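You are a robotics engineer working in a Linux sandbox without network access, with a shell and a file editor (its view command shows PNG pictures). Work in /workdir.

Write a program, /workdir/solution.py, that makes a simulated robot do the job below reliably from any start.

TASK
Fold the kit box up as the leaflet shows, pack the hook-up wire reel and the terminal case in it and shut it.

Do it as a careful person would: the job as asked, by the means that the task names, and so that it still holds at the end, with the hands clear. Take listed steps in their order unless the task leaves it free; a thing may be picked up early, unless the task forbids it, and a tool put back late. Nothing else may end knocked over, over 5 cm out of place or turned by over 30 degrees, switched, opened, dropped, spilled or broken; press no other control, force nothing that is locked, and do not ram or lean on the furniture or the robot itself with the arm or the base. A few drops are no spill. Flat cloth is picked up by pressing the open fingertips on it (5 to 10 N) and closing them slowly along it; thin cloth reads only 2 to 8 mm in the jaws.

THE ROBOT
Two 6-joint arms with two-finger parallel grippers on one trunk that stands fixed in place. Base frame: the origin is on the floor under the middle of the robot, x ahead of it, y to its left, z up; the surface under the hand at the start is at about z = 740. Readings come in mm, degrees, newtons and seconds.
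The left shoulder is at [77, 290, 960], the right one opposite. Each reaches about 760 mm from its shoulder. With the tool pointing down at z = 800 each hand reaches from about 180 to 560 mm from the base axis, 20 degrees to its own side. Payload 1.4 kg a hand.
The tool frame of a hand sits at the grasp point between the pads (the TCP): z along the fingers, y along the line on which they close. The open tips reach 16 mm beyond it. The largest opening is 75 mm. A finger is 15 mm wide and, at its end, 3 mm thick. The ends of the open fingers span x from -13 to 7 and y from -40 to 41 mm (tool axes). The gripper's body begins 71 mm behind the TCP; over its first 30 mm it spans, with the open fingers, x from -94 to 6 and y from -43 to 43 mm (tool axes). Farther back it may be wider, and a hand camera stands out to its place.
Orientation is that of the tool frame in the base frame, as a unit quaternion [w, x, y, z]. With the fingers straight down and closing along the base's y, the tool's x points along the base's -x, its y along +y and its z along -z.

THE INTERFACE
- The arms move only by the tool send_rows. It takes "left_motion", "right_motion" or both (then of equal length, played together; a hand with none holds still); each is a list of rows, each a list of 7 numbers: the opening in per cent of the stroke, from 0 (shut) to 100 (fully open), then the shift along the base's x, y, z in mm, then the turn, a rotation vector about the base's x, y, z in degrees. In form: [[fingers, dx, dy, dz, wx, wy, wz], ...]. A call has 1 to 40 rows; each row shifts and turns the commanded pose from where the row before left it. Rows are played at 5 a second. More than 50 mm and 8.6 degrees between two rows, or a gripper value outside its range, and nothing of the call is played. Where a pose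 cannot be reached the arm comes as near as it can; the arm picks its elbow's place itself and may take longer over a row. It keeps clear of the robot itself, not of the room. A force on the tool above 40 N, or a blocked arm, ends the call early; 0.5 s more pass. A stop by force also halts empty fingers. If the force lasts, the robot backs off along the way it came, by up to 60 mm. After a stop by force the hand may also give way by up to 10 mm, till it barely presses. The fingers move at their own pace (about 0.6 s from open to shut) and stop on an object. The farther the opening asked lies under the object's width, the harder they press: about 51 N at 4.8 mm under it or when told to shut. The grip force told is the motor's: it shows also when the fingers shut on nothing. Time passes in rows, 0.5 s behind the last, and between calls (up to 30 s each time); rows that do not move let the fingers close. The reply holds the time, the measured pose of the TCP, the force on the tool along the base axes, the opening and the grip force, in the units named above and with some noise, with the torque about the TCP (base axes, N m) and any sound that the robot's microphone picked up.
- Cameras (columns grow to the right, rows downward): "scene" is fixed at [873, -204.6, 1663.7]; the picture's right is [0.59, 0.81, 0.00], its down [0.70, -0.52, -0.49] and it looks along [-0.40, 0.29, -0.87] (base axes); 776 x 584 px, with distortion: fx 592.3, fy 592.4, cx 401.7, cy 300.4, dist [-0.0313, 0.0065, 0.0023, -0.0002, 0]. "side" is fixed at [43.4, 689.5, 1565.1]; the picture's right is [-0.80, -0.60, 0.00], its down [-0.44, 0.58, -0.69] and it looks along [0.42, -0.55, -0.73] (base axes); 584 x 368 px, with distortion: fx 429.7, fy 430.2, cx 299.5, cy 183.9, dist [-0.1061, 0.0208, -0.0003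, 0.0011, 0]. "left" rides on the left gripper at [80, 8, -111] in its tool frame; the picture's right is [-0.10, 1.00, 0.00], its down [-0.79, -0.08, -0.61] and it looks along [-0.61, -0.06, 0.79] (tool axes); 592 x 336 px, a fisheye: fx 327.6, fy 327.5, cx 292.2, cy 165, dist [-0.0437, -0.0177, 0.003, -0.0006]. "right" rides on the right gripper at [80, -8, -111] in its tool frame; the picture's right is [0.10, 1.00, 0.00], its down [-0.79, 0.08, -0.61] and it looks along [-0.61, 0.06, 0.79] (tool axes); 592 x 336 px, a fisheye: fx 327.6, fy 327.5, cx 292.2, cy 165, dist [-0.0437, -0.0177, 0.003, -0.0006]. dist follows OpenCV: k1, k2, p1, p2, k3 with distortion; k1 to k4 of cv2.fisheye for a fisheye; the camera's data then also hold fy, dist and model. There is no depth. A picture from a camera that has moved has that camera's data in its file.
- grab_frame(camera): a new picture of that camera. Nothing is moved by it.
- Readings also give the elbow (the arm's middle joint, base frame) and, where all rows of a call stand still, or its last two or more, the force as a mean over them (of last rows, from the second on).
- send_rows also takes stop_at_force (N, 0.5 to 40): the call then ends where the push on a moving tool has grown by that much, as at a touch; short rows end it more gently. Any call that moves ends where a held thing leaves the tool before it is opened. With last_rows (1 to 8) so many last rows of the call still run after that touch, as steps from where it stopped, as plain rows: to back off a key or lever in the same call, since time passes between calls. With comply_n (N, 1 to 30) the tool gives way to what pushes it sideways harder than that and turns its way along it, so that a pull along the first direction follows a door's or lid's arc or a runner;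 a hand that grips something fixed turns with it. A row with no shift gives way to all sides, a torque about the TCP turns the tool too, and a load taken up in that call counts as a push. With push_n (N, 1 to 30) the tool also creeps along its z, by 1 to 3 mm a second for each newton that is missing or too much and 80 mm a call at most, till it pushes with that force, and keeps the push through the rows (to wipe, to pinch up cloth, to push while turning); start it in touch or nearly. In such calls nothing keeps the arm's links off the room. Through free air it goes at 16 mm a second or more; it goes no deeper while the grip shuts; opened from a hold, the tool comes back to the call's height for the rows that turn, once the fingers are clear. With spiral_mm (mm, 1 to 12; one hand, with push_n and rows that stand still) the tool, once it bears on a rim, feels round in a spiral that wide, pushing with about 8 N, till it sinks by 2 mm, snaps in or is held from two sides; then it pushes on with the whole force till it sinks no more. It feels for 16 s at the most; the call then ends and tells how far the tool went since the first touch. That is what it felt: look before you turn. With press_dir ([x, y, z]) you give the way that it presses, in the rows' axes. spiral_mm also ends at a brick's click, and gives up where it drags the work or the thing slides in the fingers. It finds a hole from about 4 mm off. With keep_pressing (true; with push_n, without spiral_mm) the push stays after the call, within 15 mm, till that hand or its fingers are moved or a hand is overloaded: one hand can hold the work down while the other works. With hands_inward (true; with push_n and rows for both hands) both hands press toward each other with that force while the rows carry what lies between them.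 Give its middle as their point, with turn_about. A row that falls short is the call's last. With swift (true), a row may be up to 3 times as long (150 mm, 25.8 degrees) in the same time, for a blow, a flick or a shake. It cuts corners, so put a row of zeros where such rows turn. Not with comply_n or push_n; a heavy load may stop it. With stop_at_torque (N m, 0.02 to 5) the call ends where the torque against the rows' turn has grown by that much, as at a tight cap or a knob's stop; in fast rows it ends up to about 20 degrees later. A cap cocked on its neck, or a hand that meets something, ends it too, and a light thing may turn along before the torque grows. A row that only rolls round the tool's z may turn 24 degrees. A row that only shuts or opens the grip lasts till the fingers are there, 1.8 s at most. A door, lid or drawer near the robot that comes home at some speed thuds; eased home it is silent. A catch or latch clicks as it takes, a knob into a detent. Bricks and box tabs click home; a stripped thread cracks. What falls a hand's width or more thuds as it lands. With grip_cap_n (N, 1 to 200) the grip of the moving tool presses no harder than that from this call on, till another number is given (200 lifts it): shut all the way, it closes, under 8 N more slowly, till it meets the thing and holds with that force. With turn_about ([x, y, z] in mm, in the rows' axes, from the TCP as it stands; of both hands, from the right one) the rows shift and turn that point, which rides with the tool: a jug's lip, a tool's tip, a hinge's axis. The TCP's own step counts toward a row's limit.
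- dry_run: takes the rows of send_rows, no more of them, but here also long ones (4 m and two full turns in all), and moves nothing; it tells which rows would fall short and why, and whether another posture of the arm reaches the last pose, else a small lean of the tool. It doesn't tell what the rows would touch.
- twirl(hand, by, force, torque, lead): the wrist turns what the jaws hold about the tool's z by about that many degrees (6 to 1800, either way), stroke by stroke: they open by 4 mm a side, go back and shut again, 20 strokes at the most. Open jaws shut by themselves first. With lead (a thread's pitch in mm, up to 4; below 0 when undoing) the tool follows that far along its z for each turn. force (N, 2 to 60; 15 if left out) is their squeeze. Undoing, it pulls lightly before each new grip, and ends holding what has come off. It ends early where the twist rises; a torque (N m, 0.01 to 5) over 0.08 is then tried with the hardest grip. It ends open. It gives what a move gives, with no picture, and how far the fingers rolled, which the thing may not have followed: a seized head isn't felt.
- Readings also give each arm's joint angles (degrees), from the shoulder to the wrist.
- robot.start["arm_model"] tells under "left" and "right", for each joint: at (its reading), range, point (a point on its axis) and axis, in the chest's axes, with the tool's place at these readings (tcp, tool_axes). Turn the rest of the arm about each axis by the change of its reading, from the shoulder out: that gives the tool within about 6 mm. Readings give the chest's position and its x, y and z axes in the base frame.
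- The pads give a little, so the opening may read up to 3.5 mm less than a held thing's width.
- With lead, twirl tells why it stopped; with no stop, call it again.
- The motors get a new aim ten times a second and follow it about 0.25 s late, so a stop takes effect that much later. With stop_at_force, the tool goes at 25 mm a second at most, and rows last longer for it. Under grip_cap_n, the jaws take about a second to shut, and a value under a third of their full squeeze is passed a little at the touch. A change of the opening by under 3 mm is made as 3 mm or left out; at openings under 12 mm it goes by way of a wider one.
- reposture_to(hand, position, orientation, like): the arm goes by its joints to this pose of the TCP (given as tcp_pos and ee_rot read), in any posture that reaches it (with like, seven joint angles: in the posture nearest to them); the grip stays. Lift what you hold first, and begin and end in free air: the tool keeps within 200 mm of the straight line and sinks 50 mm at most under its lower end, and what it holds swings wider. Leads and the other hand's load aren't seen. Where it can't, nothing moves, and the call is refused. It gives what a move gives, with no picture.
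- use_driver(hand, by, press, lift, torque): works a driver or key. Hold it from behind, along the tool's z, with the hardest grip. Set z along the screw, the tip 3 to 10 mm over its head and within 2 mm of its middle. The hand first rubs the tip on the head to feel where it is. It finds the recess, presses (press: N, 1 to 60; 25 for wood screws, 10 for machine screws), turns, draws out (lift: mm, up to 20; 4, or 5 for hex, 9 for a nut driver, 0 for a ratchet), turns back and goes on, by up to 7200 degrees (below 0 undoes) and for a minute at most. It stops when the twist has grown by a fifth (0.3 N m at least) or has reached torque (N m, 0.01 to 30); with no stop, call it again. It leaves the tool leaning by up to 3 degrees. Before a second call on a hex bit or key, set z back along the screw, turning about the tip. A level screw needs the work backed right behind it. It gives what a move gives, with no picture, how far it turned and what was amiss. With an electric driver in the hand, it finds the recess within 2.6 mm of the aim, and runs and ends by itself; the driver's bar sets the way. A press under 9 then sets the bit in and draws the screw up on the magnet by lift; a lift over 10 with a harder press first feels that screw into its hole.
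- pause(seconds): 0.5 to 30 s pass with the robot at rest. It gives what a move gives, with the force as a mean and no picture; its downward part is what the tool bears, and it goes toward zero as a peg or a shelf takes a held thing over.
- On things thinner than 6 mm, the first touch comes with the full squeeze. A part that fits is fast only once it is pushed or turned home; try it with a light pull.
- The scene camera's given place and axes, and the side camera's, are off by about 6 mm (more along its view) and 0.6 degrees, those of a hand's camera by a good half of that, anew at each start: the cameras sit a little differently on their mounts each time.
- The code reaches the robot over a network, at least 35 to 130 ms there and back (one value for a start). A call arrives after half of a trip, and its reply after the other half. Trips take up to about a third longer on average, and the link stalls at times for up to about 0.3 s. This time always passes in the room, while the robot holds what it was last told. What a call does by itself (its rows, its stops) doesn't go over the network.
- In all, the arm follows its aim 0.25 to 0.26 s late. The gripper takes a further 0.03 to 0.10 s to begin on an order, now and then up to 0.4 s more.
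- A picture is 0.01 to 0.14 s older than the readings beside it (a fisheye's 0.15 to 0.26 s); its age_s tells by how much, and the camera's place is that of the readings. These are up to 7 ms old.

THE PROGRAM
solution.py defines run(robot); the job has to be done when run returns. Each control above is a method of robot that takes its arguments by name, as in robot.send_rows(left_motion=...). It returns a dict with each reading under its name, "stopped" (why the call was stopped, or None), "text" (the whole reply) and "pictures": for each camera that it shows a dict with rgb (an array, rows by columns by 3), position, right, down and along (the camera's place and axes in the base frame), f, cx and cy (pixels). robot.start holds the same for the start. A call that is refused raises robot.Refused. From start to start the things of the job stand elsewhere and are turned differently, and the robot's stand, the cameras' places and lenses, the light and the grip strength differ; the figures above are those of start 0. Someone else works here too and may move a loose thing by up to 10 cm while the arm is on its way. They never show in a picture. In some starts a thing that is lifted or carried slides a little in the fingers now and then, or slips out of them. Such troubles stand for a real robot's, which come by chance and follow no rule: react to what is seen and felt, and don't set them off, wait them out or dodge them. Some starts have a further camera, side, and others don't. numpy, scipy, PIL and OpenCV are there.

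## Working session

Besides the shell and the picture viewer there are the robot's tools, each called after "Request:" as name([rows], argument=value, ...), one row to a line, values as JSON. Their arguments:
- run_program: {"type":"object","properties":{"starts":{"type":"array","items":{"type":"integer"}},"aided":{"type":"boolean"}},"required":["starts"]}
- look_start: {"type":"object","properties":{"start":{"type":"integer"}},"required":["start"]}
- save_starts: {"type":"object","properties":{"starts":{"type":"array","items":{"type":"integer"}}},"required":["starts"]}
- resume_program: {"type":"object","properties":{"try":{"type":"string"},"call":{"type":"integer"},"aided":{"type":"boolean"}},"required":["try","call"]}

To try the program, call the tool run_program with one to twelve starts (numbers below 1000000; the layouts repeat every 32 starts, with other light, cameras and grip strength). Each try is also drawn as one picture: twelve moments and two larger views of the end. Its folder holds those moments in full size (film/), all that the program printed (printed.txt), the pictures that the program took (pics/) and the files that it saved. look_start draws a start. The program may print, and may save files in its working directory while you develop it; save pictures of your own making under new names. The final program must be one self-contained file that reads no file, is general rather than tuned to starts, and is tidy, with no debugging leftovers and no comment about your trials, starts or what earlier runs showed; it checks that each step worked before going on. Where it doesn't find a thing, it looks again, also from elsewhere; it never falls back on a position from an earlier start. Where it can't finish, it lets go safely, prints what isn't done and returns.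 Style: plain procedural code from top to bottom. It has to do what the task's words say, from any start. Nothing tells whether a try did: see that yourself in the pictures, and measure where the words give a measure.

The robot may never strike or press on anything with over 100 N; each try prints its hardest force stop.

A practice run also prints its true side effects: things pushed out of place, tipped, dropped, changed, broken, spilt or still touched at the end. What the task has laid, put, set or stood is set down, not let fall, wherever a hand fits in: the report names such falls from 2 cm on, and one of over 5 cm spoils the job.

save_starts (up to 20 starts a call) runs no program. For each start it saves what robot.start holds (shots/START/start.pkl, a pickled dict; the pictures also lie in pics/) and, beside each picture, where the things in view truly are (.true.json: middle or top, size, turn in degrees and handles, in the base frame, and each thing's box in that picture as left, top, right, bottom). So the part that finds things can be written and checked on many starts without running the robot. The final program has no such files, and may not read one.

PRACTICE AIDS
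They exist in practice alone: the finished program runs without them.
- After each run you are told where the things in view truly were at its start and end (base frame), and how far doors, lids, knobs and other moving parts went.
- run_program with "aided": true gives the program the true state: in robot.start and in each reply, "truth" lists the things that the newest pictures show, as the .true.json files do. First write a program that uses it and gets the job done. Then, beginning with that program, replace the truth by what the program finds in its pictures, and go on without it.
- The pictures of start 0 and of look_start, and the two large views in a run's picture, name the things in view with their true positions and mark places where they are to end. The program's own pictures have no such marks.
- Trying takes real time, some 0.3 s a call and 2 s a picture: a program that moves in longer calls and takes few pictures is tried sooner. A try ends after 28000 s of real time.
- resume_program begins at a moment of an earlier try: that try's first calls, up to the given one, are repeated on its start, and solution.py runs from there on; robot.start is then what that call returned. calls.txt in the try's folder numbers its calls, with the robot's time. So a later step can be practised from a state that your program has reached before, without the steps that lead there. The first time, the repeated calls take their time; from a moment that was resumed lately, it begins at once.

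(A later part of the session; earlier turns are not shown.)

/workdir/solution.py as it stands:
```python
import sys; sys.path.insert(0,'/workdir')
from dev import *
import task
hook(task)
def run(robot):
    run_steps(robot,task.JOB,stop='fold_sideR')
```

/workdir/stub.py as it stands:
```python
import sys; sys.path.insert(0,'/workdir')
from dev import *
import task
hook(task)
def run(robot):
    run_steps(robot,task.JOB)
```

```bash
cd /workdir && cp stub.py solution.py && wc core.py task.py dev.py && head -c 29000 core.py
```

```text
  657  4036 28047 core.py
  924  5545 40109 task.py
  104   447  6269 dev.py
 1685 10028 74425 total
import re
from contextlib import suppress
from types import SimpleNamespace

import cv2
import numpy as np
from scipy.spatial.transform import Rotation

S = SimpleNamespace()
LEFT, RIGHT = 1, -1
NAME = {LEFT: "left", RIGHT: "right"}
TABLE = 740.0
RAD = np.pi / 180


class Setback(Exception):
    """A step has gone wrong; it may be tried again."""


class GiveUp(Exception):
    """The job can't be finished."""


# ---------------------------------------------------------------- geometry

def vec(*a):
    return np.array(a, float)


def unit(a):
    return np.asarray(a, float) / np.linalg.norm(a)


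def turn(degrees):
    return Rotation.from_rotvec(np.asarray(degrees, float) * RAD).as_matrix()


def turn_of(R):
    return Rotation.from_matrix(R).as_rotvec() / RAD


def rx(a):
    return turn([a, 0, 0])


def ry(a):
    return turn([0, a, 0])


def rz(a):
    return turn([0, 0, a])


def cos(a):
    return np.cos(a * RAD)


def sin(a):
    return np.sin(a * RAD)


DOWN = np.diag([-1.0, 1.0, -1.0])
TIP = vec(0, 0, 16)
APEX = vec(5.3, 39.4, 16)

# ---------------------------------------------------------------- the blank


def mirrored(outline):
    return [(u, -v) for u, v in outline[::-1]]


def whole(half):
    return half + mirrored(half)


SIDE = [(63.3, 81.5), (63.3, 129.4), (-63.3, 129.4), (-63.3, 81.5)]
FRONT_EAR = [(-63.3, 127.4), (-103, 127.4), (-122.3, 117.4), (-122.3, 84.2), (-63.3, 84.2)]
BACK_EAR = [(63.3, 84.2), (118.8, 84.2), (118.8, 117), (99, 127.4), (63.3, 127.4)]
WING = [(231, 77), (216.3, 116.9), (166, 116.9), (143, 105.2), (127.6, 92.7), (120.2, 77)]
INNER = [(-121.5, 78), (-166, 75.4), (-166, 62), (-169, 61), (-169, 29), (-166, 28)]
SLOT = [(-62.2, 26.2), (-62.2, 62.8), (-57.6, 62.8), (-57.6, 26.2)]
# panel: parent, point on the crease, axis of the crease, outline, numbers of the edges that show
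PANELS = {
    "base": (None, (0, 0), (1, 0), whole([(66.6, 81.5), (-66.6, 81.5)]), []),
    "left side": ("base", (0, 81.5), (1, 0), SIDE, [1]),
    "right side": ("base", (0, -81.5), (-1, 0), mirrored(SIDE), [1]),
    "left front ear": ("left side", (-63.3, 0), (0, 1), FRONT_EAR, [0, 1, 2, 3]),
    "right front ear": ("right side", (-63.3, 0), (0, 1), mirrored(FRONT_EAR), [0, 1, 2, 3]),
    "left back ear": ("left side", (63.3, 0), (0, -1), BACK_EAR, [0, 1, 2, 3]),
    "right back ear": ("right side", (63.3, 0), (0, -1), mirrored(BACK_EAR), [0, 1, 2, 3]),
    "front wall": ("base", (-66.6, 0), (0, 1), whole([(-66.6, 82), (-114.6, 82)]), [0, 2]),
    "wall top": ("front wall", (-114.6, 0), (0, 1), whole([(-114.6, 78), (-121.5, 78)]), [0, 2]),
    "inner wall": ("wall top", (-121.5, 0), (0, 1), whole(INNER), [0, 1, 3, 5, 7, 9, 10]),
    "back wall": ("base", (66.6, 0), (0, -1), whole([(114.5, 81), (66.6, 81)]), [0, 2]),
    "lid": ("back wall", (114.5, 0), (0, -1), whole([(237.6, 77), (114.5, 77)]), [0, 1, 2, 3]),
    "left lid wing": ("lid", (0, 77), (1, 0), WING, [0, 1, 2, 3, 4]),
    "right lid wing": ("lid", (0, -77), (-1, 0), mirrored(WING), [0, 1, 2, 3, 4]),
    "lid flap": ("lid", (237.6, 0), (0, -1), whole([(277.5, 61), (237.6, 72)]), [0, 2, 3]),
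}
PARTS = list(PANELS)


def edge_samples():
    """Points along the edges that show: panel, u, v and the edge's direction."""
    rows = []
    for k, (_, _, _, outline, cut) in enumerate(PANELS.values()):
        edges = [(outline[i], outline[(i + 1) % len(outline)]) for i in cut]
        if k == 0:
            edges = [(s[i], s[(i + 1) % 4]) for s in (SLOT, mirrored(SLOT)) for i in range(4)]
        for a, b in edges:
            a, d = vec(*a), vec(*b) - a
            length = np.linalg.norm(d)
            n = max(1, int((length - 2) / 4))
            rows += [[k, *(a + unit(d) * (1 + (length - 2) * (i + 0.5) / n)), *unit(d)] for i in range(n)]
    return np.array(rows)


def half_planes(outline):
    p = cv2.convexHull(np.float32(outline))[:, 0]
    d = np.roll(p, -1, 0) - p
    n = np.c_[d[:, 1], -d[:, 0]] / np.linalg.norm(d, axis=1)[:, None]
    return np.c_[n, (n * p).sum(1)]


def creases_above(part):
    return [] if part == "base" else [part] + creases_above(PANELS[part][0])


SAMPLES = edge_samples()
OWNER = SAMPLES[:, 0].astype(int)
HULLS = [half_planes(p[3]) for p in PANELS.values()]
CARRIES = np.array([[a in creases_above(b) for a in PARTS] for b in PARTS])
WINGS = [PARTS.index(side + " lid wing") for side in NAME.values()]
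CREASE_AT = np.array([[*p[1], 0.0] for p in PANELS.values()])
CREASE_AXIS = np.array([[*p[2], 0.0] for p in PANELS.values()])


def panel_frames(angles):
    """Rotation and origin of every panel in the box's frame."""
    folds = turn(CREASE_AXIS * angles[:, None])
    Rs, ts = [np.eye(3)], [vec(0, 0, 1.5)]
    for k in range(1, len(PARTS)):
        up = PARTS.index(PANELS[PARTS[k]][0])
        ts.append(ts[up] + Rs[up] @ (CREASE_AT[k] - folds[k] @ CREASE_AT[k]))
        Rs.append(Rs[up] @ folds[k])
    return np.array(Rs), np.array(ts)


# ---------------------------------------------------------------- what is believed
# One Kalman state: for each arm its joint offsets, its stand's shift and its camera's
# mount; then the box's place and turn; then the angle of every crease.

ARM = {LEFT: 0, RIGHT: 15}
BOX = slice(30, 33)
FOLD = slice(33, 33 + len(PARTS))
ARM_SPREAD = [0.7, 0.7, 0.7, 3, 3, 3, 8, 8, 8, 2.5, 2.5, 2.5, 0.35, 0.35, 0.35]


def fold(part):
    return S.x[FOLD][PARTS.index(part)]


def believe(index, value, spread):
    S.x[index] = value
    S.P[index, :] = S.P[:, index] = 0
    S.P[index, index] = spread ** 2


def expect(part, angle, spread):
    believe(FOLD.start + PARTS.index(part), angle, spread)


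def doubt_box(mm, degrees):
    S.P[BOX, BOX] += np.diag([mm, mm, degrees]) ** 2


def box_frame(x=None):
    cx, cy, yaw = (S.x if x is None else x)[BOX]
    return vec(cx, cy, TABLE), rz(yaw)


# ---------------------------------------------------------------- the arms

JOINTS = [0, 1, 3, 4, 5, 6]
STIFFNESS = vec(70, 70, 70, 10, 11, 10) * RAD
FLEX = vec(0.15, 0.05, 0.02, 0.75, 0, 0)
FRICTION = vec(0.25, 0.85, 0.5, 0.42, 0.41, 0.45)
BACKLASH = vec(0.17, 0, 0, 0, 0, 0)


def joint_frames(h, q):
    """TCP, tool axes, and each joint's point and axis, for joint angles in degrees."""
    arm = S.arm[h]
    R, t, points, axes = np.eye(3), np.zeros(3), [], []
    for point, axis, Q in zip(arm.points, arm.axes, turn(arm.axes * (q - arm.at)[:, None])):
        points.append(R @ point + t)
        axes.append(R @ axis)
        t, R = t + R @ (point - Q @ point), R @ Q
    return R @ arm.tcp + t, R @ arm.tool, np.array(points), np.array(axes)


def forward(h, q):
    """Pose of the point between the fingertips, and its Jacobian (mm and degrees by degrees)."""
    p, R, points, axes = joint_frames(h, q)
    p = p + R @ TIP
    return p, R, np.vstack([np.cross(axes, p - points).T * RAD, axes.T])


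def inverse(h, p, R, q):
    """Joint angles near q for a pose of the fingertips, and how far they miss it."""
    scale = vec(1, 1, 1, 5, 5, 5)
    for _ in range(30):
        p0, R0, J = forward(h, q)
        miss = np.r_[p - p0, turn_of(R @ R0.T)] * scale
        if np.abs(miss).max() < 0.005:
            break
        J = J * scale[:, None]
        step = np.linalg.solve(J.T @ J + 0.002 * np.eye(6), J.T @ miss)
        q = q + step * min(1, 20 / np.abs(step).max())
    return q, np.linalg.norm(miss)


def read_pose(h):
    w, x, y, z = S.reply[NAME[h] + "_ee_rot"]
    R = Rotation.from_quat([x, y, z, w]).as_matrix()
    return vec(*S.reply[NAME[h] + "_tcp_pos"]) + R @ TIP, R


def read_joints(h):
    return inverse(h, *read_pose(h), vec(*S.reply[NAME[h] + "_joint angles"])[JOINTS])[0]


def true_pose(h, q, x=None):
    """Where the fingertips really are when the motors read q."""
    x = (S.x if x is None else x)[ARM[h]:]
    p, R, _ = forward(h, q + x[:6] - S.arm[h].slack)
    return p + x[6:9], R


def width_of(h):
    return S.reply[NAME[h] + "_gripper_width"]


def take_readings(h):
    """Makes the measured pose the wanted one, as the robot does after a stop."""
    arm = S.arm[h]
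    arm.q, arm.sent = read_joints(h), read_pose(h)
    arm.wrench, arm.slack = np.zeros(6), np.zeros(6)


def set_up(robot):
    S.robot, S.reply, S.arm, S.tint = robot, robot.start, {}, {}
    S.clicks, S.aloft, S.unsure, S.item = 0, 0, None, {}
    S.x = np.zeros(FOLD.stop)
    S.P = np.diag(np.r_[ARM_SPREAD, ARM_SPREAD, 10, 10, 3, np.full(len(PARTS), 0.01)] ** 2)
    chest = vec(*robot.start["chest position"])
    for h, name in NAME.items():
        model = robot.start["arm_model"][name]
        axes = np.array(model["axis"])[JOINTS]
        S.arm[h] = SimpleNamespace(
            at=vec(*model["at"])[JOINTS], range=np.array(model["range"])[JOINTS],
            points=np.array(model["point"])[JOINTS] + chest, axes=axes / np.linalg.norm(axes, axis=1)[:, None],
            tcp=vec(*model["tcp"]) + chest, tool=Rotation.from_matrix(np.array(model["tool_axes"]).T).as_matrix(),
            width=min(75.0, width_of(h)), heading=np.zeros(6), looked_from=np.zeros(6), adrift=False)
        take_readings(h)


def way(point, R, width, force=(0, 0, 0), finger=0, torque=(0, 0, 0), side=LEFT, frame=None):
    """A waypoint, given in the box's frame and mirrored for side=RIGHT.

    point is the middle between the fingertips, or the tip of finger +1 or -1; force acts there."""
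    origin, B = frame or box_frame()
    M = np.diag([1.0, side, 1.0])
    lever = R @ vec(0, finger * width / 2, 0)
    torque = np.cross(lever / 1000, force) + torque
    return (origin + B @ M @ (point - lever), B @ M @ R @ M, width,
            np.r_[B @ M @ force, side * B @ M @ torque])


ROOM = (np.zeros(3), np.eye(3))


def here(h):
    arm = S.arm[h]
    return (*true_pose(h, arm.q), arm.width, arm.wrench)


def rows_to(h, p, R, width, wrench):
    """Rows that aim the soft joints past a pose by their friction and by the load they are to bear."""
    arm, x = S.arm[h], S.x[ARM[h]:]
    before = arm.q + x[:6] - arm.slack
    q, miss = inverse(h, p - x[6:9], R, before)
    if miss > 2 or np.any(q - x[:6] < arm.range[:, 0] - 3) or np.any(q - x[:6] > arm.range[:, 1] + 3):
        raise Setback(f"the {NAME[h]} hand can't reach {p.round()}")
    J = forward(h, q)[2]
    torque = J[:3].T @ wrench[:3] / RAD / 1000 + J[3:].T @ wrench[3:]
    arm.heading = np.clip(arm.heading + (q - before) / 0.1, -1, 1)
    arm.slack = FLEX * torque + BACKLASH * np.tanh((torque + 0.3 * arm.heading) / 0.1)
    arm.q, arm.width, arm.wrench = q - x[:6] + arm.slack, width, wrench
    p, R, _ = forward(h, arm.q + FRICTION * arm.heading + torque / STIFFNESS)
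    shift = p - R @ TIP - (arm.sent[0] - arm.sent[1] @ TIP)
    row = np.r_[width / 0.75, shift, turn_of(R @ arm.sent[1].T)]
    arm.sent = p, R
    return row


def plan_rows(paths, speed, spin, ramp):
    """The rows of each hand, and for each row the number of the waypoint it heads for."""
    rows, legs_of = {h: [] for h in paths}, []
    for leg, goals in enumerate(zip(*paths.values())):
        legs = {h: (here(h), goal) for h, goal in zip(paths, goals)}
        n = max(int(np.ceil(max(np.linalg.norm(b[0] - a[0]) / speed, np.linalg.norm(turn_of(b[1] @ a[1].T)) / spin,
                                np.linalg.norm(b[3][:3] - a[3][:3]) / ramp, 1e-3))) for a, b in legs.values())
        for t in np.arange(1, n + 1) / n:
            step = {h: rows_to(h, a[0] + (b[0] - a[0]) * t, turn(turn_of(b[1] @ a[1].T) * t) @ a[1],
                               a[2] + (b[2] - a[2]) * t, a[3] + (b[3] - a[3]) * t) for h, (a, b) in legs.items()}
            parts = 1 + int(max(max(np.linalg.norm(r[1:4]) / 48, np.linalg.norm(r[4:]) / 8.3) for r in step.values()))
            legs_of += [leg] * parts
            for h, r in step.items():
                rows[h] += [[float(np.clip(r[0], 0, 100)), *(r[1:] / parts).tolist()]] * parts
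    return rows, legs_of


def move(paths, speed=25, spin=6, ramp=4, rest=0, carrying=False, **options):
    """Moves one hand or both along waypoints; speed, spin and ramp are mm, degrees and N a row."""
    before = {h: dict(vars(S.arm[h])) for h in paths}
    try:
        rows, legs_of = plan_rows(paths, speed, spin, ramp)
    except Setback:
        for h in paths:
            vars(S.arm[h]).update(before[h])
        raise
    for h in paths:
        rows[h] += [rows[h][-1][:1] + [0.0] * 6] * rest
    for first in range(0, len(legs_of) + rest, 40):
        S.reply = S.robot.send_rows(**{NAME[h] + "_motion": r[first:first + 40] for h, r in rows.items()}, **options)
        S.clicks += "".join(re.findall("heard:.*", S.reply["text"])).count("click")
        trouble = S.reply["stopped"] or ("a pose is out of reach" if "out of reach" in S.reply["text"] else None)
        if trouble:
            for h in NAME:
                take_readings(h)
                S.arm[h].adrift = True
            for h in paths:
                S.arm[h].width = rows[h][first][0] * 0.75
            row = re.search(r"stopped in row (\d+)", S.reply["text"])
            if carrying or "left the tool" not in trouble or not row:
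                raise Setback(trouble)
            leg = legs_of[min(first + int(row[1]), len(legs_of)) - 1]
            return move({h: path[leg:] for h, path in paths.items()}, speed, spin, ramp, rest, **options)


def resync(h):
    """After a stop, in free air, makes the robot's commanded pose agree with ours again."""
    if S.arm[h].adrift:
        p, R = S.arm[h].sent
        with suppress(S.robot.Refused):
            S.reply = S.robot.reposture_to(hand=NAME[h], position=(p - R @ TIP).tolist(), like=S.reply[NAME[h] + "_joint angles"],
                                           orientation=np.roll(Rotation.from_matrix(R).as_quat(), 1).tolist())
            S.arm[h].adrift = False


def lag(h):
    """How far the fingertips are from where they are wanted, in the box's frame."""
    return box_frame()[1].T @ (true_pose(h, read_joints(h))[0] - here(h)[0])


# ---------------------------------------------------------------- seeing

def lens(cam, X):
    x, y, z = X[..., 0], X[..., 1], X[..., 2]
    k = cam["dist"]
    if cam["model"] == "fisheye":
        r = np.hypot(x, y) + 1e-9
        th = np.minimum(np.arctan2(r, z), 1.4)
        d = th * np.polyval([k[3], k[2], k[1], k[0], 1], th * th) / r
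        a, b = x * d, y * d
    else:
        x, y = x / z, y / z
        r2 = x * x + y * y
        s = np.polyval([k[4], k[1], k[0], 1], r2)
        a = x * s + 2 * k[2] * x * y + k[3] * (r2 + 2 * x * x)
        b = y * s + k[2] * (r2 + 2 * y * y) + 2 * k[3] * x * y
    return np.stack([cam["f"] * a + cam["cx"], cam["fy"] * b + cam["cy"]], -1)


def picture(source):
    """A new picture of a hand's camera or of a fixed one, white-balanced on the blue table."""
    name = NAME.get(source, source)
    cam = dict(S.robot.grab_frame(camera=name)["pictures"][name], hand=source if source in NAME else None)
    cam["eye"] = vec(*cam["position"])
    cam["axes"] = Rotation.from_matrix(np.array([cam["right"], cam["down"], cam["along"]]).T).as_matrix()
    cam["soft"] = cv2.GaussianBlur(cam["rgb"].astype(np.float32), (0, 0), 0.7)
    if cam["hand"]:
        p, R = read_pose(source)
        cam.update(q=read_joints(source), mount=(R.T @ (cam["eye"] - p), R.T @ cam["axes"]), width=width_of(source))
    if name not in S.tint:
        colours = seen_at(cam, cam["soft"], grid((260, 700, 10), (-400, 400, 10), (TABLE, TABLE, 1))[None])[0]
        colours = colours[(colours.max(1) > 70) & (colours.max(1) < 250)]
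        warm = colours[:, 0] / colours[:, 2]
        table = np.median(colours[warm <= np.percentile(warm, 35)], 0)
        S.tint[name] = np.float32(vec(0.8, 1, 1.11) * table[1] / table)
    cam["soft"] *= S.tint[name]
    cam.update(colour_maps(cam["soft"]))
    return cam


def colour_maps(rgb):
    """Where a picture shows the table, the card, something white and something red."""
    red, green, blue = np.moveaxis(rgb, -1, 0)
    warm = (red - blue) / (red + blue + 10)
    table = (warm < -0.08) & (green > 1.12 * red) & (green > 40)
    level = np.median(green[table]) if table.any() else 130
    maps = dict(table=table, card=(warm > 0.13) & (warm < 0.5) & (green > blue) & (green > 0.66 * red) & (red > 45),
                white=(warm > -0.08) & (warm < 0.13) & (green > 0.75 * level), red=(red > 1.55 * green) & (red > 60))
    return {name: cv2.GaussianBlur(np.float32(m), (0, 0), 1) for name, m in maps.items()}


def grid(*ranges):
    return np.stack(np.meshgrid(*[np.arange(a, b + step / 2, step) for a, b, step in ranges]), -1).reshape(-1, len(ranges))


def seen_at(cam, image, points):
    """What an image holds at rows of points in the room; zero out of view."""
    eye, axes = camera_in_room(cam, S.x)
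    rays = (points - eye) @ axes
    px = np.float32(lens(cam, rays))
    px[rays[..., 2] < 0.45 * np.linalg.norm(rays, axis=-1)] = -9
    return cv2.remap(image, px, None, cv2.INTER_LINEAR)


def placed(points, poses):
    """Points of a thing on the table, for each of its poses (x, y, turn)."""
    c, s, (u, v, z) = cos(poses[:, 2:]), sin(poses[:, 2:]), points.T
    return np.dstack([poses[:, :1] + c * u - s * v, poses[:, 1:2] + s * u + c * v, TABLE + z + 0 * c])


def search(cam, marks, middle, span, step):
    """The pose in which a thing's marks (points, colour, weight) best suit a picture, and its score."""
    span, step = vec(*span), vec(*step)
    for _ in range(3):
        poses = middle + grid(*zip(-span, span, step))
        score = np.concatenate([sum(weight * seen_at(cam, cam[colour], placed(points, some)).mean(1) for points, colour, weight in marks)
                                for some in np.array_split(poses, len(poses) // 5000 + 1)])
        middle, span, step = poses[score.argmax()], step * (span > 0), step / 3
    return middle, score.max()


def mount_of(cam, x):
    x = x[ARM[cam["hand"]]:]
    return cam["mount"][0] + x[9:12], turn(x[12:15]) @ cam["mount"][1]


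def camera_in_room(cam, x):
    if not cam["hand"]:
        return cam["eye"], cam["axes"]
    p, R = true_pose(cam["hand"], cam["q"], x)
    eye, axes = mount_of(cam, x)
    return p + R @ eye, R @ axes


def camera_in_box(cam, x):
    (origin, B), (eye, axes) = box_frame(x), camera_in_room(cam, x)
    return B.T @ (eye - origin), B.T @ axes


def find_fingertips(cam):
    """Fixes a hand camera's mount by the two open fingertips, seen against the card."""
    def predict(x):
        eye, axes = mount_of(cam, x)
        return lens(cam, (np.array([APEX * [1, -1, 1], APEX]) - TIP - eye) @ axes).ravel()

    seen = []
    for px in predict(S.x).reshape(2, 2):
        x0, y0 = np.int32(px) - [35, 28]
        light = cv2.resize(cam["soft"][y0:y0 + 70, x0:x0 + 70].max(2), None, fx=4, fy=4)
        dark, bright = np.percentile(light[180:], 8), np.median(light[:100])
        _, labels, stats, _ = cv2.connectedComponentsWithStats(np.uint8(light < (dark + bright) / 2))
        if bright < 1.7 * dark or len(stats) < 2:
            return False
        ys, xs = np.nonzero(labels == 1 + np.argmax(stats[1:, 4]))
        top = ys < ys.min() + 12
        seen += [x0 + xs[top].mean() / 4 - 0.375, y0 + ys[top].mean() / 4 - 0.375]
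    miss = seen - predict(S.x)
    H = np.array([predict(S.x + 0.1 * e) - predict(S.x) for e in np.eye(len(S.x))]).T / 0.1
    spread = H @ S.P @ H.T + 0.8 ** 2 * np.eye(4)
    if miss @ np.linalg.solve(spread, miss) > 25:
        return False
    gain = S.P @ H.T @ np.linalg.inv(spread)
    S.x, S.P = S.x + gain @ miss, S.P - gain @ H @ S.P
    return True


def covered(Rs, ts, eye, P, own):
    """Which points have another panel in front of them, and which have one behind them."""
    front, behind = np.zeros(len(P), bool), np.zeros(len(P), bool)
    for k, hull in enumerate(HULLS):
        e = Rs[k].T @ (eye - ts[k])
        D = (P - ts[k]) @ Rs[k] - e
        t = (np.sign(e[2]) * 1.5 - e[2]) / np.where(abs(D[:, 2]) < 1e-6, 1e-6, D[:, 2])
        hit = (((e[:2] + D[:, :2] * t[:, None]) @ hull[:, :2].T - hull[:, 2]).max(1) < 0.5) & (own != k) & (t > 0)
        front |= hit & (t < 0.99)
        behind |= hit & (t > 1.01)
    return front, behind


def edges_in_view(cam, eye, axes, angles):
    """The edge samples that a camera should show, with their pixels and outward normals."""
    Rs, ts = panel_frames(angles)
    R = Rs[OWNER]
    face = np.sign(((eye - ts[OWNER]) * R[:, :, 2]).sum(1))
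    local = np.c_[SAMPLES[:, 1:3], 1.5 * face]
    P = np.einsum("nij,nj->ni", R, local) + ts[OWNER]
    along = np.einsum("nij,nj->ni", R[:, :, :2], SAMPLES[:, 3:5])
    px = lens(cam, (P - eye) @ axes)
    d = lens(cam, (P + along - eye) @ axes) - px
    out = lens(cam, (P + np.cross(along, R[:, :, 2]) - eye) @ axes) - px
    normal = np.c_[d[:, 1], -d[:, 0]] / (np.linalg.norm(d, axis=1)[:, None] + 1e-9)
    normal *= np.sign((normal * out).sum(1))[:, None]
    sight = (eye - P) / np.linalg.norm(eye - P, axis=1)[:, None]
    front, behind = covered(Rs, ts, eye, P, OWNER)
    ok = ~front & np.all((px > 3) & (px < vec(*cam["rgb"].shape[1::-1]) - 4), axis=1)
    ok &= (abs((sight * R[:, :, 2]).sum(1)) > 0.15) & (((P - eye) @ axes)[:, 2] > 20)
    ok &= (OWNER != PARTS.index("lid")) | (angles[PARTS.index("lid flap")] > 45) & (face < 0)
    ok &= ~(behind & np.isin(OWNER, WINGS))
    return SimpleNamespace(owner=OWNER[ok], local=local[ok], px=px[ok], normal=normal[ok], on_card=behind[ok])


def seek_edges(cam, view, reach):
    """Searches along each normal for the card's edge; gives where it is and whether it was found."""
    steps = np.arange(-reach - 5, reach + 6)
    X = np.float32(view.px[:, None] + view.normal[:, None] * steps[None, :, None])
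    across = np.float32(view.normal[:, ::-1] * [1, -1])[:, None]
    red, green, blue = np.moveaxis(sum(
        cv2.remap(cam["soft"], X + across * j, None, cv2.INTER_LINEAR, borderMode=cv2.BORDER_REPLICATE)
        for j in (-1, 0, 1)) / 3, 2, 0)
    warm = (red - blue) / (red + blue + 10)
    card = (warm > 0.11) & (warm < 0.5) & (green > blue) & (green > 0.66 * red) & (red > 30)
    finger = (warm < 0.11) & (warm > -0.07) & (red + green + blue < 200)
    tone = red - 0.4 * blue

    def at(A, j):
        return A[:, 5 + j:len(steps) - 5 + j]

    drop = (at(tone, -1) - at(tone, 1)) / (at(tone, -3) + 15)
    drop = np.where(view.on_card[:, None], np.maximum(drop, -0.7 * drop), drop)
    shaded = (at(green, -3) < 0.7 * at(green, 3)) & ~at(card, 3)
    drop = np.where(shaded, (at(green, 1) - at(green, -1)) / at(green + 15, 3), drop)
    drop = drop * (at(card, -3) & ~(at(finger, 3) & at(finger, 5)))
    best = np.argmax(drop * np.exp(-0.5 * (steps[5:-5] / (0.9 * reach)) ** 2), 1)
    i, j = np.arange(len(best)), np.clip(best, 1, 2 * reach - 1)
    a, b, c = drop[i, j - 1], drop[i, j], drop[i, j + 1]
    offset = j - reach + np.clip(0.5 * (a - c) / np.minimum(a - 2 * b + c, -1e-6), -1, 1)
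    return view.px + view.normal * offset[:, None], (b > 0.12) & (best == j)


def fit_box(cam, reaches, wobble, pose):
    """Fits the box's edges in a picture, starting from a pose. Gives the new state, its covariance and the edges that match."""
    n = len(S.x)
    prior = np.zeros((n + 6, n + 6))
    prior[:n, :n] = S.P
    prior[n:, n:] = np.diag(np.repeat([0.4, 0.08] if cam["hand"] else [6, 0.6], 3) * wobble) ** 2
    weight0, x0 = np.linalg.inv(prior), np.r_[S.x, np.zeros(6)]

    def camera(x):
        eye, axes = camera_in_box(cam, x)
        return eye + x[n:n + 3], turn(x[n + 3:]) @ axes

    x, moves = x0.copy(), np.zeros((6, n + 6))
    x[BOX] = pose
    eye, axes = camera(x)
    for i in [*range(FOLD.start), *range(n, n + 6)]:
        e, a = camera(x + 0.01 * np.eye(n + 6)[i])
        moves[:, i] = np.r_[e - eye, turn_of(a @ axes.T)] / 0.01
    cam["fitted"] = eye, axes
    for reach in reaches:
        view = edges_in_view(cam, *camera(x), x[FOLD])
        if len(view.px) < 10:
            return S.x, S.P, view.owner[:0], view.owner
        seen, found = seek_edges(cam, view, reach)
        for _ in range(4):
            (eye, axes), (Rs, ts) = camera(x), panel_frames(x[FOLD])
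            P = np.einsum("nij,nj->ni", Rs[view.owner], view.local) + ts[view.owner]
            px = lens(cam, (P - eye) @ axes)
            miss = ((seen - px) * view.normal).sum(1)
            G = np.stack([((lens(cam, (P + 0.1 * e - eye) @ axes) - px) * view.normal).sum(1) for e in np.eye(3)], 1) / 0.1
            H = -np.c_[G, np.cross(P - eye, G) * RAD] @ moves
            pivots, hinges = np.einsum("kij,kj->ki", Rs, CREASE_AT) + ts, np.einsum("kij,kj->ki", Rs, CREASE_AXIS)
            H[:, FOLD] = (np.cross(P[:, None] - pivots, G[:, None]) * hinges).sum(2) * CARRIES[view.owner] * RAD
            w = found / (1 + (miss / (reach / 4)) ** 2) / (0.4 * reach) ** 2
            weight = weight0 + H.T @ (H * w[:, None])
            x = x + np.linalg.solve(weight, H.T @ (w * miss) + weight0 @ (x0 - x))
    cam["fitted"] = camera(x)
    return x[:n], np.linalg.inv(weight)[:n, :n], view.owner[found & (abs(miss) < 1.5)], view.owner


NEAR, WIDE = (12, 8, 5, 3, 3), (30, 20, 12, 8, 5, 3, 3)
SPAN = (112, 112, 30)
FACES = np.array([[k, *p, 0] for k, hull in enumerate(HULLS) for p in grid((-160, 272, 18), (-117, 117, 18))
                  if (hull[:, :2] @ p - hull[:, 2]).max() < -2])


def box_marks():
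    (Rs, ts), owner = panel_frames(S.x[FOLD]), FACES[:, 0].astype(int)
    points = np.einsum("nij,nj->ni", Rs[owner], FACES[:, 1:]) + ts[owner]
    return [(points, "card", 1), (points, "table", -1)]


def share_off_box(cam):
    """How much of the believed box lies over bare table in a picture."""
    points = placed(box_marks()[0][0], S.x[None, BOX])
    card, table = (seen_at(cam, cam[colour], points).sum() for colour in ("card", "table"))
    return table / (card + table + 1)


def outline_score(cam, x):
    """The pixels of card, less those of bare table, that the box in a state would cover in a picture."""
    (eye, axes), mask = cam["fitted"], np.zeros(cam["card"].shape, np.uint8)
    for R, origin, panel in zip(*panel_frames(x[FOLD]), PANELS.values()):
        cv2.fillPoly(mask, [np.int32(lens(cam, (panel[3] @ R[:, :2].T + origin - eye) @ axes))], 1)
    return (cam["card"] - cam["table"])[mask > 0].sum()


def reconsider(cam, names, shapes):
    """Tries some creases at several sets of angles, and keeps the shape and place that best suit a picture."""
    fits, middle = [], S.x[BOX].copy()
    for shape in shapes:
        for name, angle in zip(names, np.atleast_1d(shape)):
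            expect(name, angle, 10)
        for pose in (middle, search(cam, box_marks(), middle, SPAN, (14, 14, 6))[0]):
            S.x[BOX] = pose
            x, _, matched, expected = fit_box(cam, WIDE, 1, pose)
            fits.append((len(matched) - 0.2 * len(expected) + outline_score(cam, x) / 100, x))
    best = max(fits, key=lambda fit: fit[0])[1]
    S.x[BOX] = best[BOX]
    for name in names:
        expect(name, best[FOLD][PARTS.index(name)], 5)


def look(h, reaches=NEAR, unsure=None, least=0.12):
    """Takes a picture with a hand's camera and corrects the state by it; seeks the box if it isn't where believed."""
    cam, arm, first = picture(h), S.arm[h], ARM[h]
    drift = np.minimum(abs(cam["q"] - arm.looked_from), 40) * vec(0.001, 0.001, 0.001, 0.004, 0.004, 0.004)
    S.P[first:first + 6, first:first + 6] += np.diag(drift ** 2)
    arm.looked_from, wobble = cam["q"], 1 + np.linalg.norm(arm.wrench[:3]) / 4
    if unsure:
        reconsider(cam, *unsure)
    fit = fit_box(cam, reaches, wobble, S.x[BOX])
    if share_off_box(cam) > 0.08 or len(fit[2]) < 0.22 * len(fit[3]):
        pose, sure = search(cam, box_marks(), S.x[BOX], SPAN, (14, 14, 6))[0], S.P.copy()
        doubt_box(np.linalg.norm((pose - S.x[BOX])[:2]), abs(pose[2] - S.x[BOX][2]))
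        fit = max(fit, *(fit_box(cam, WIDE, wobble, start) for start in (pose, S.x[BOX])), key=lambda found: len(found[2]))
        S.P = sure
    if len(fit[2]) < least * len(fit[3]) + 5:
        raise Setback("the box doesn't look as it should")
    S.x, S.P, cam["matched"], cam["expected"] = fit
    return cam
```

```bash
cd /workdir && tail -c +29001 core.py
```

```text
(no output)
```

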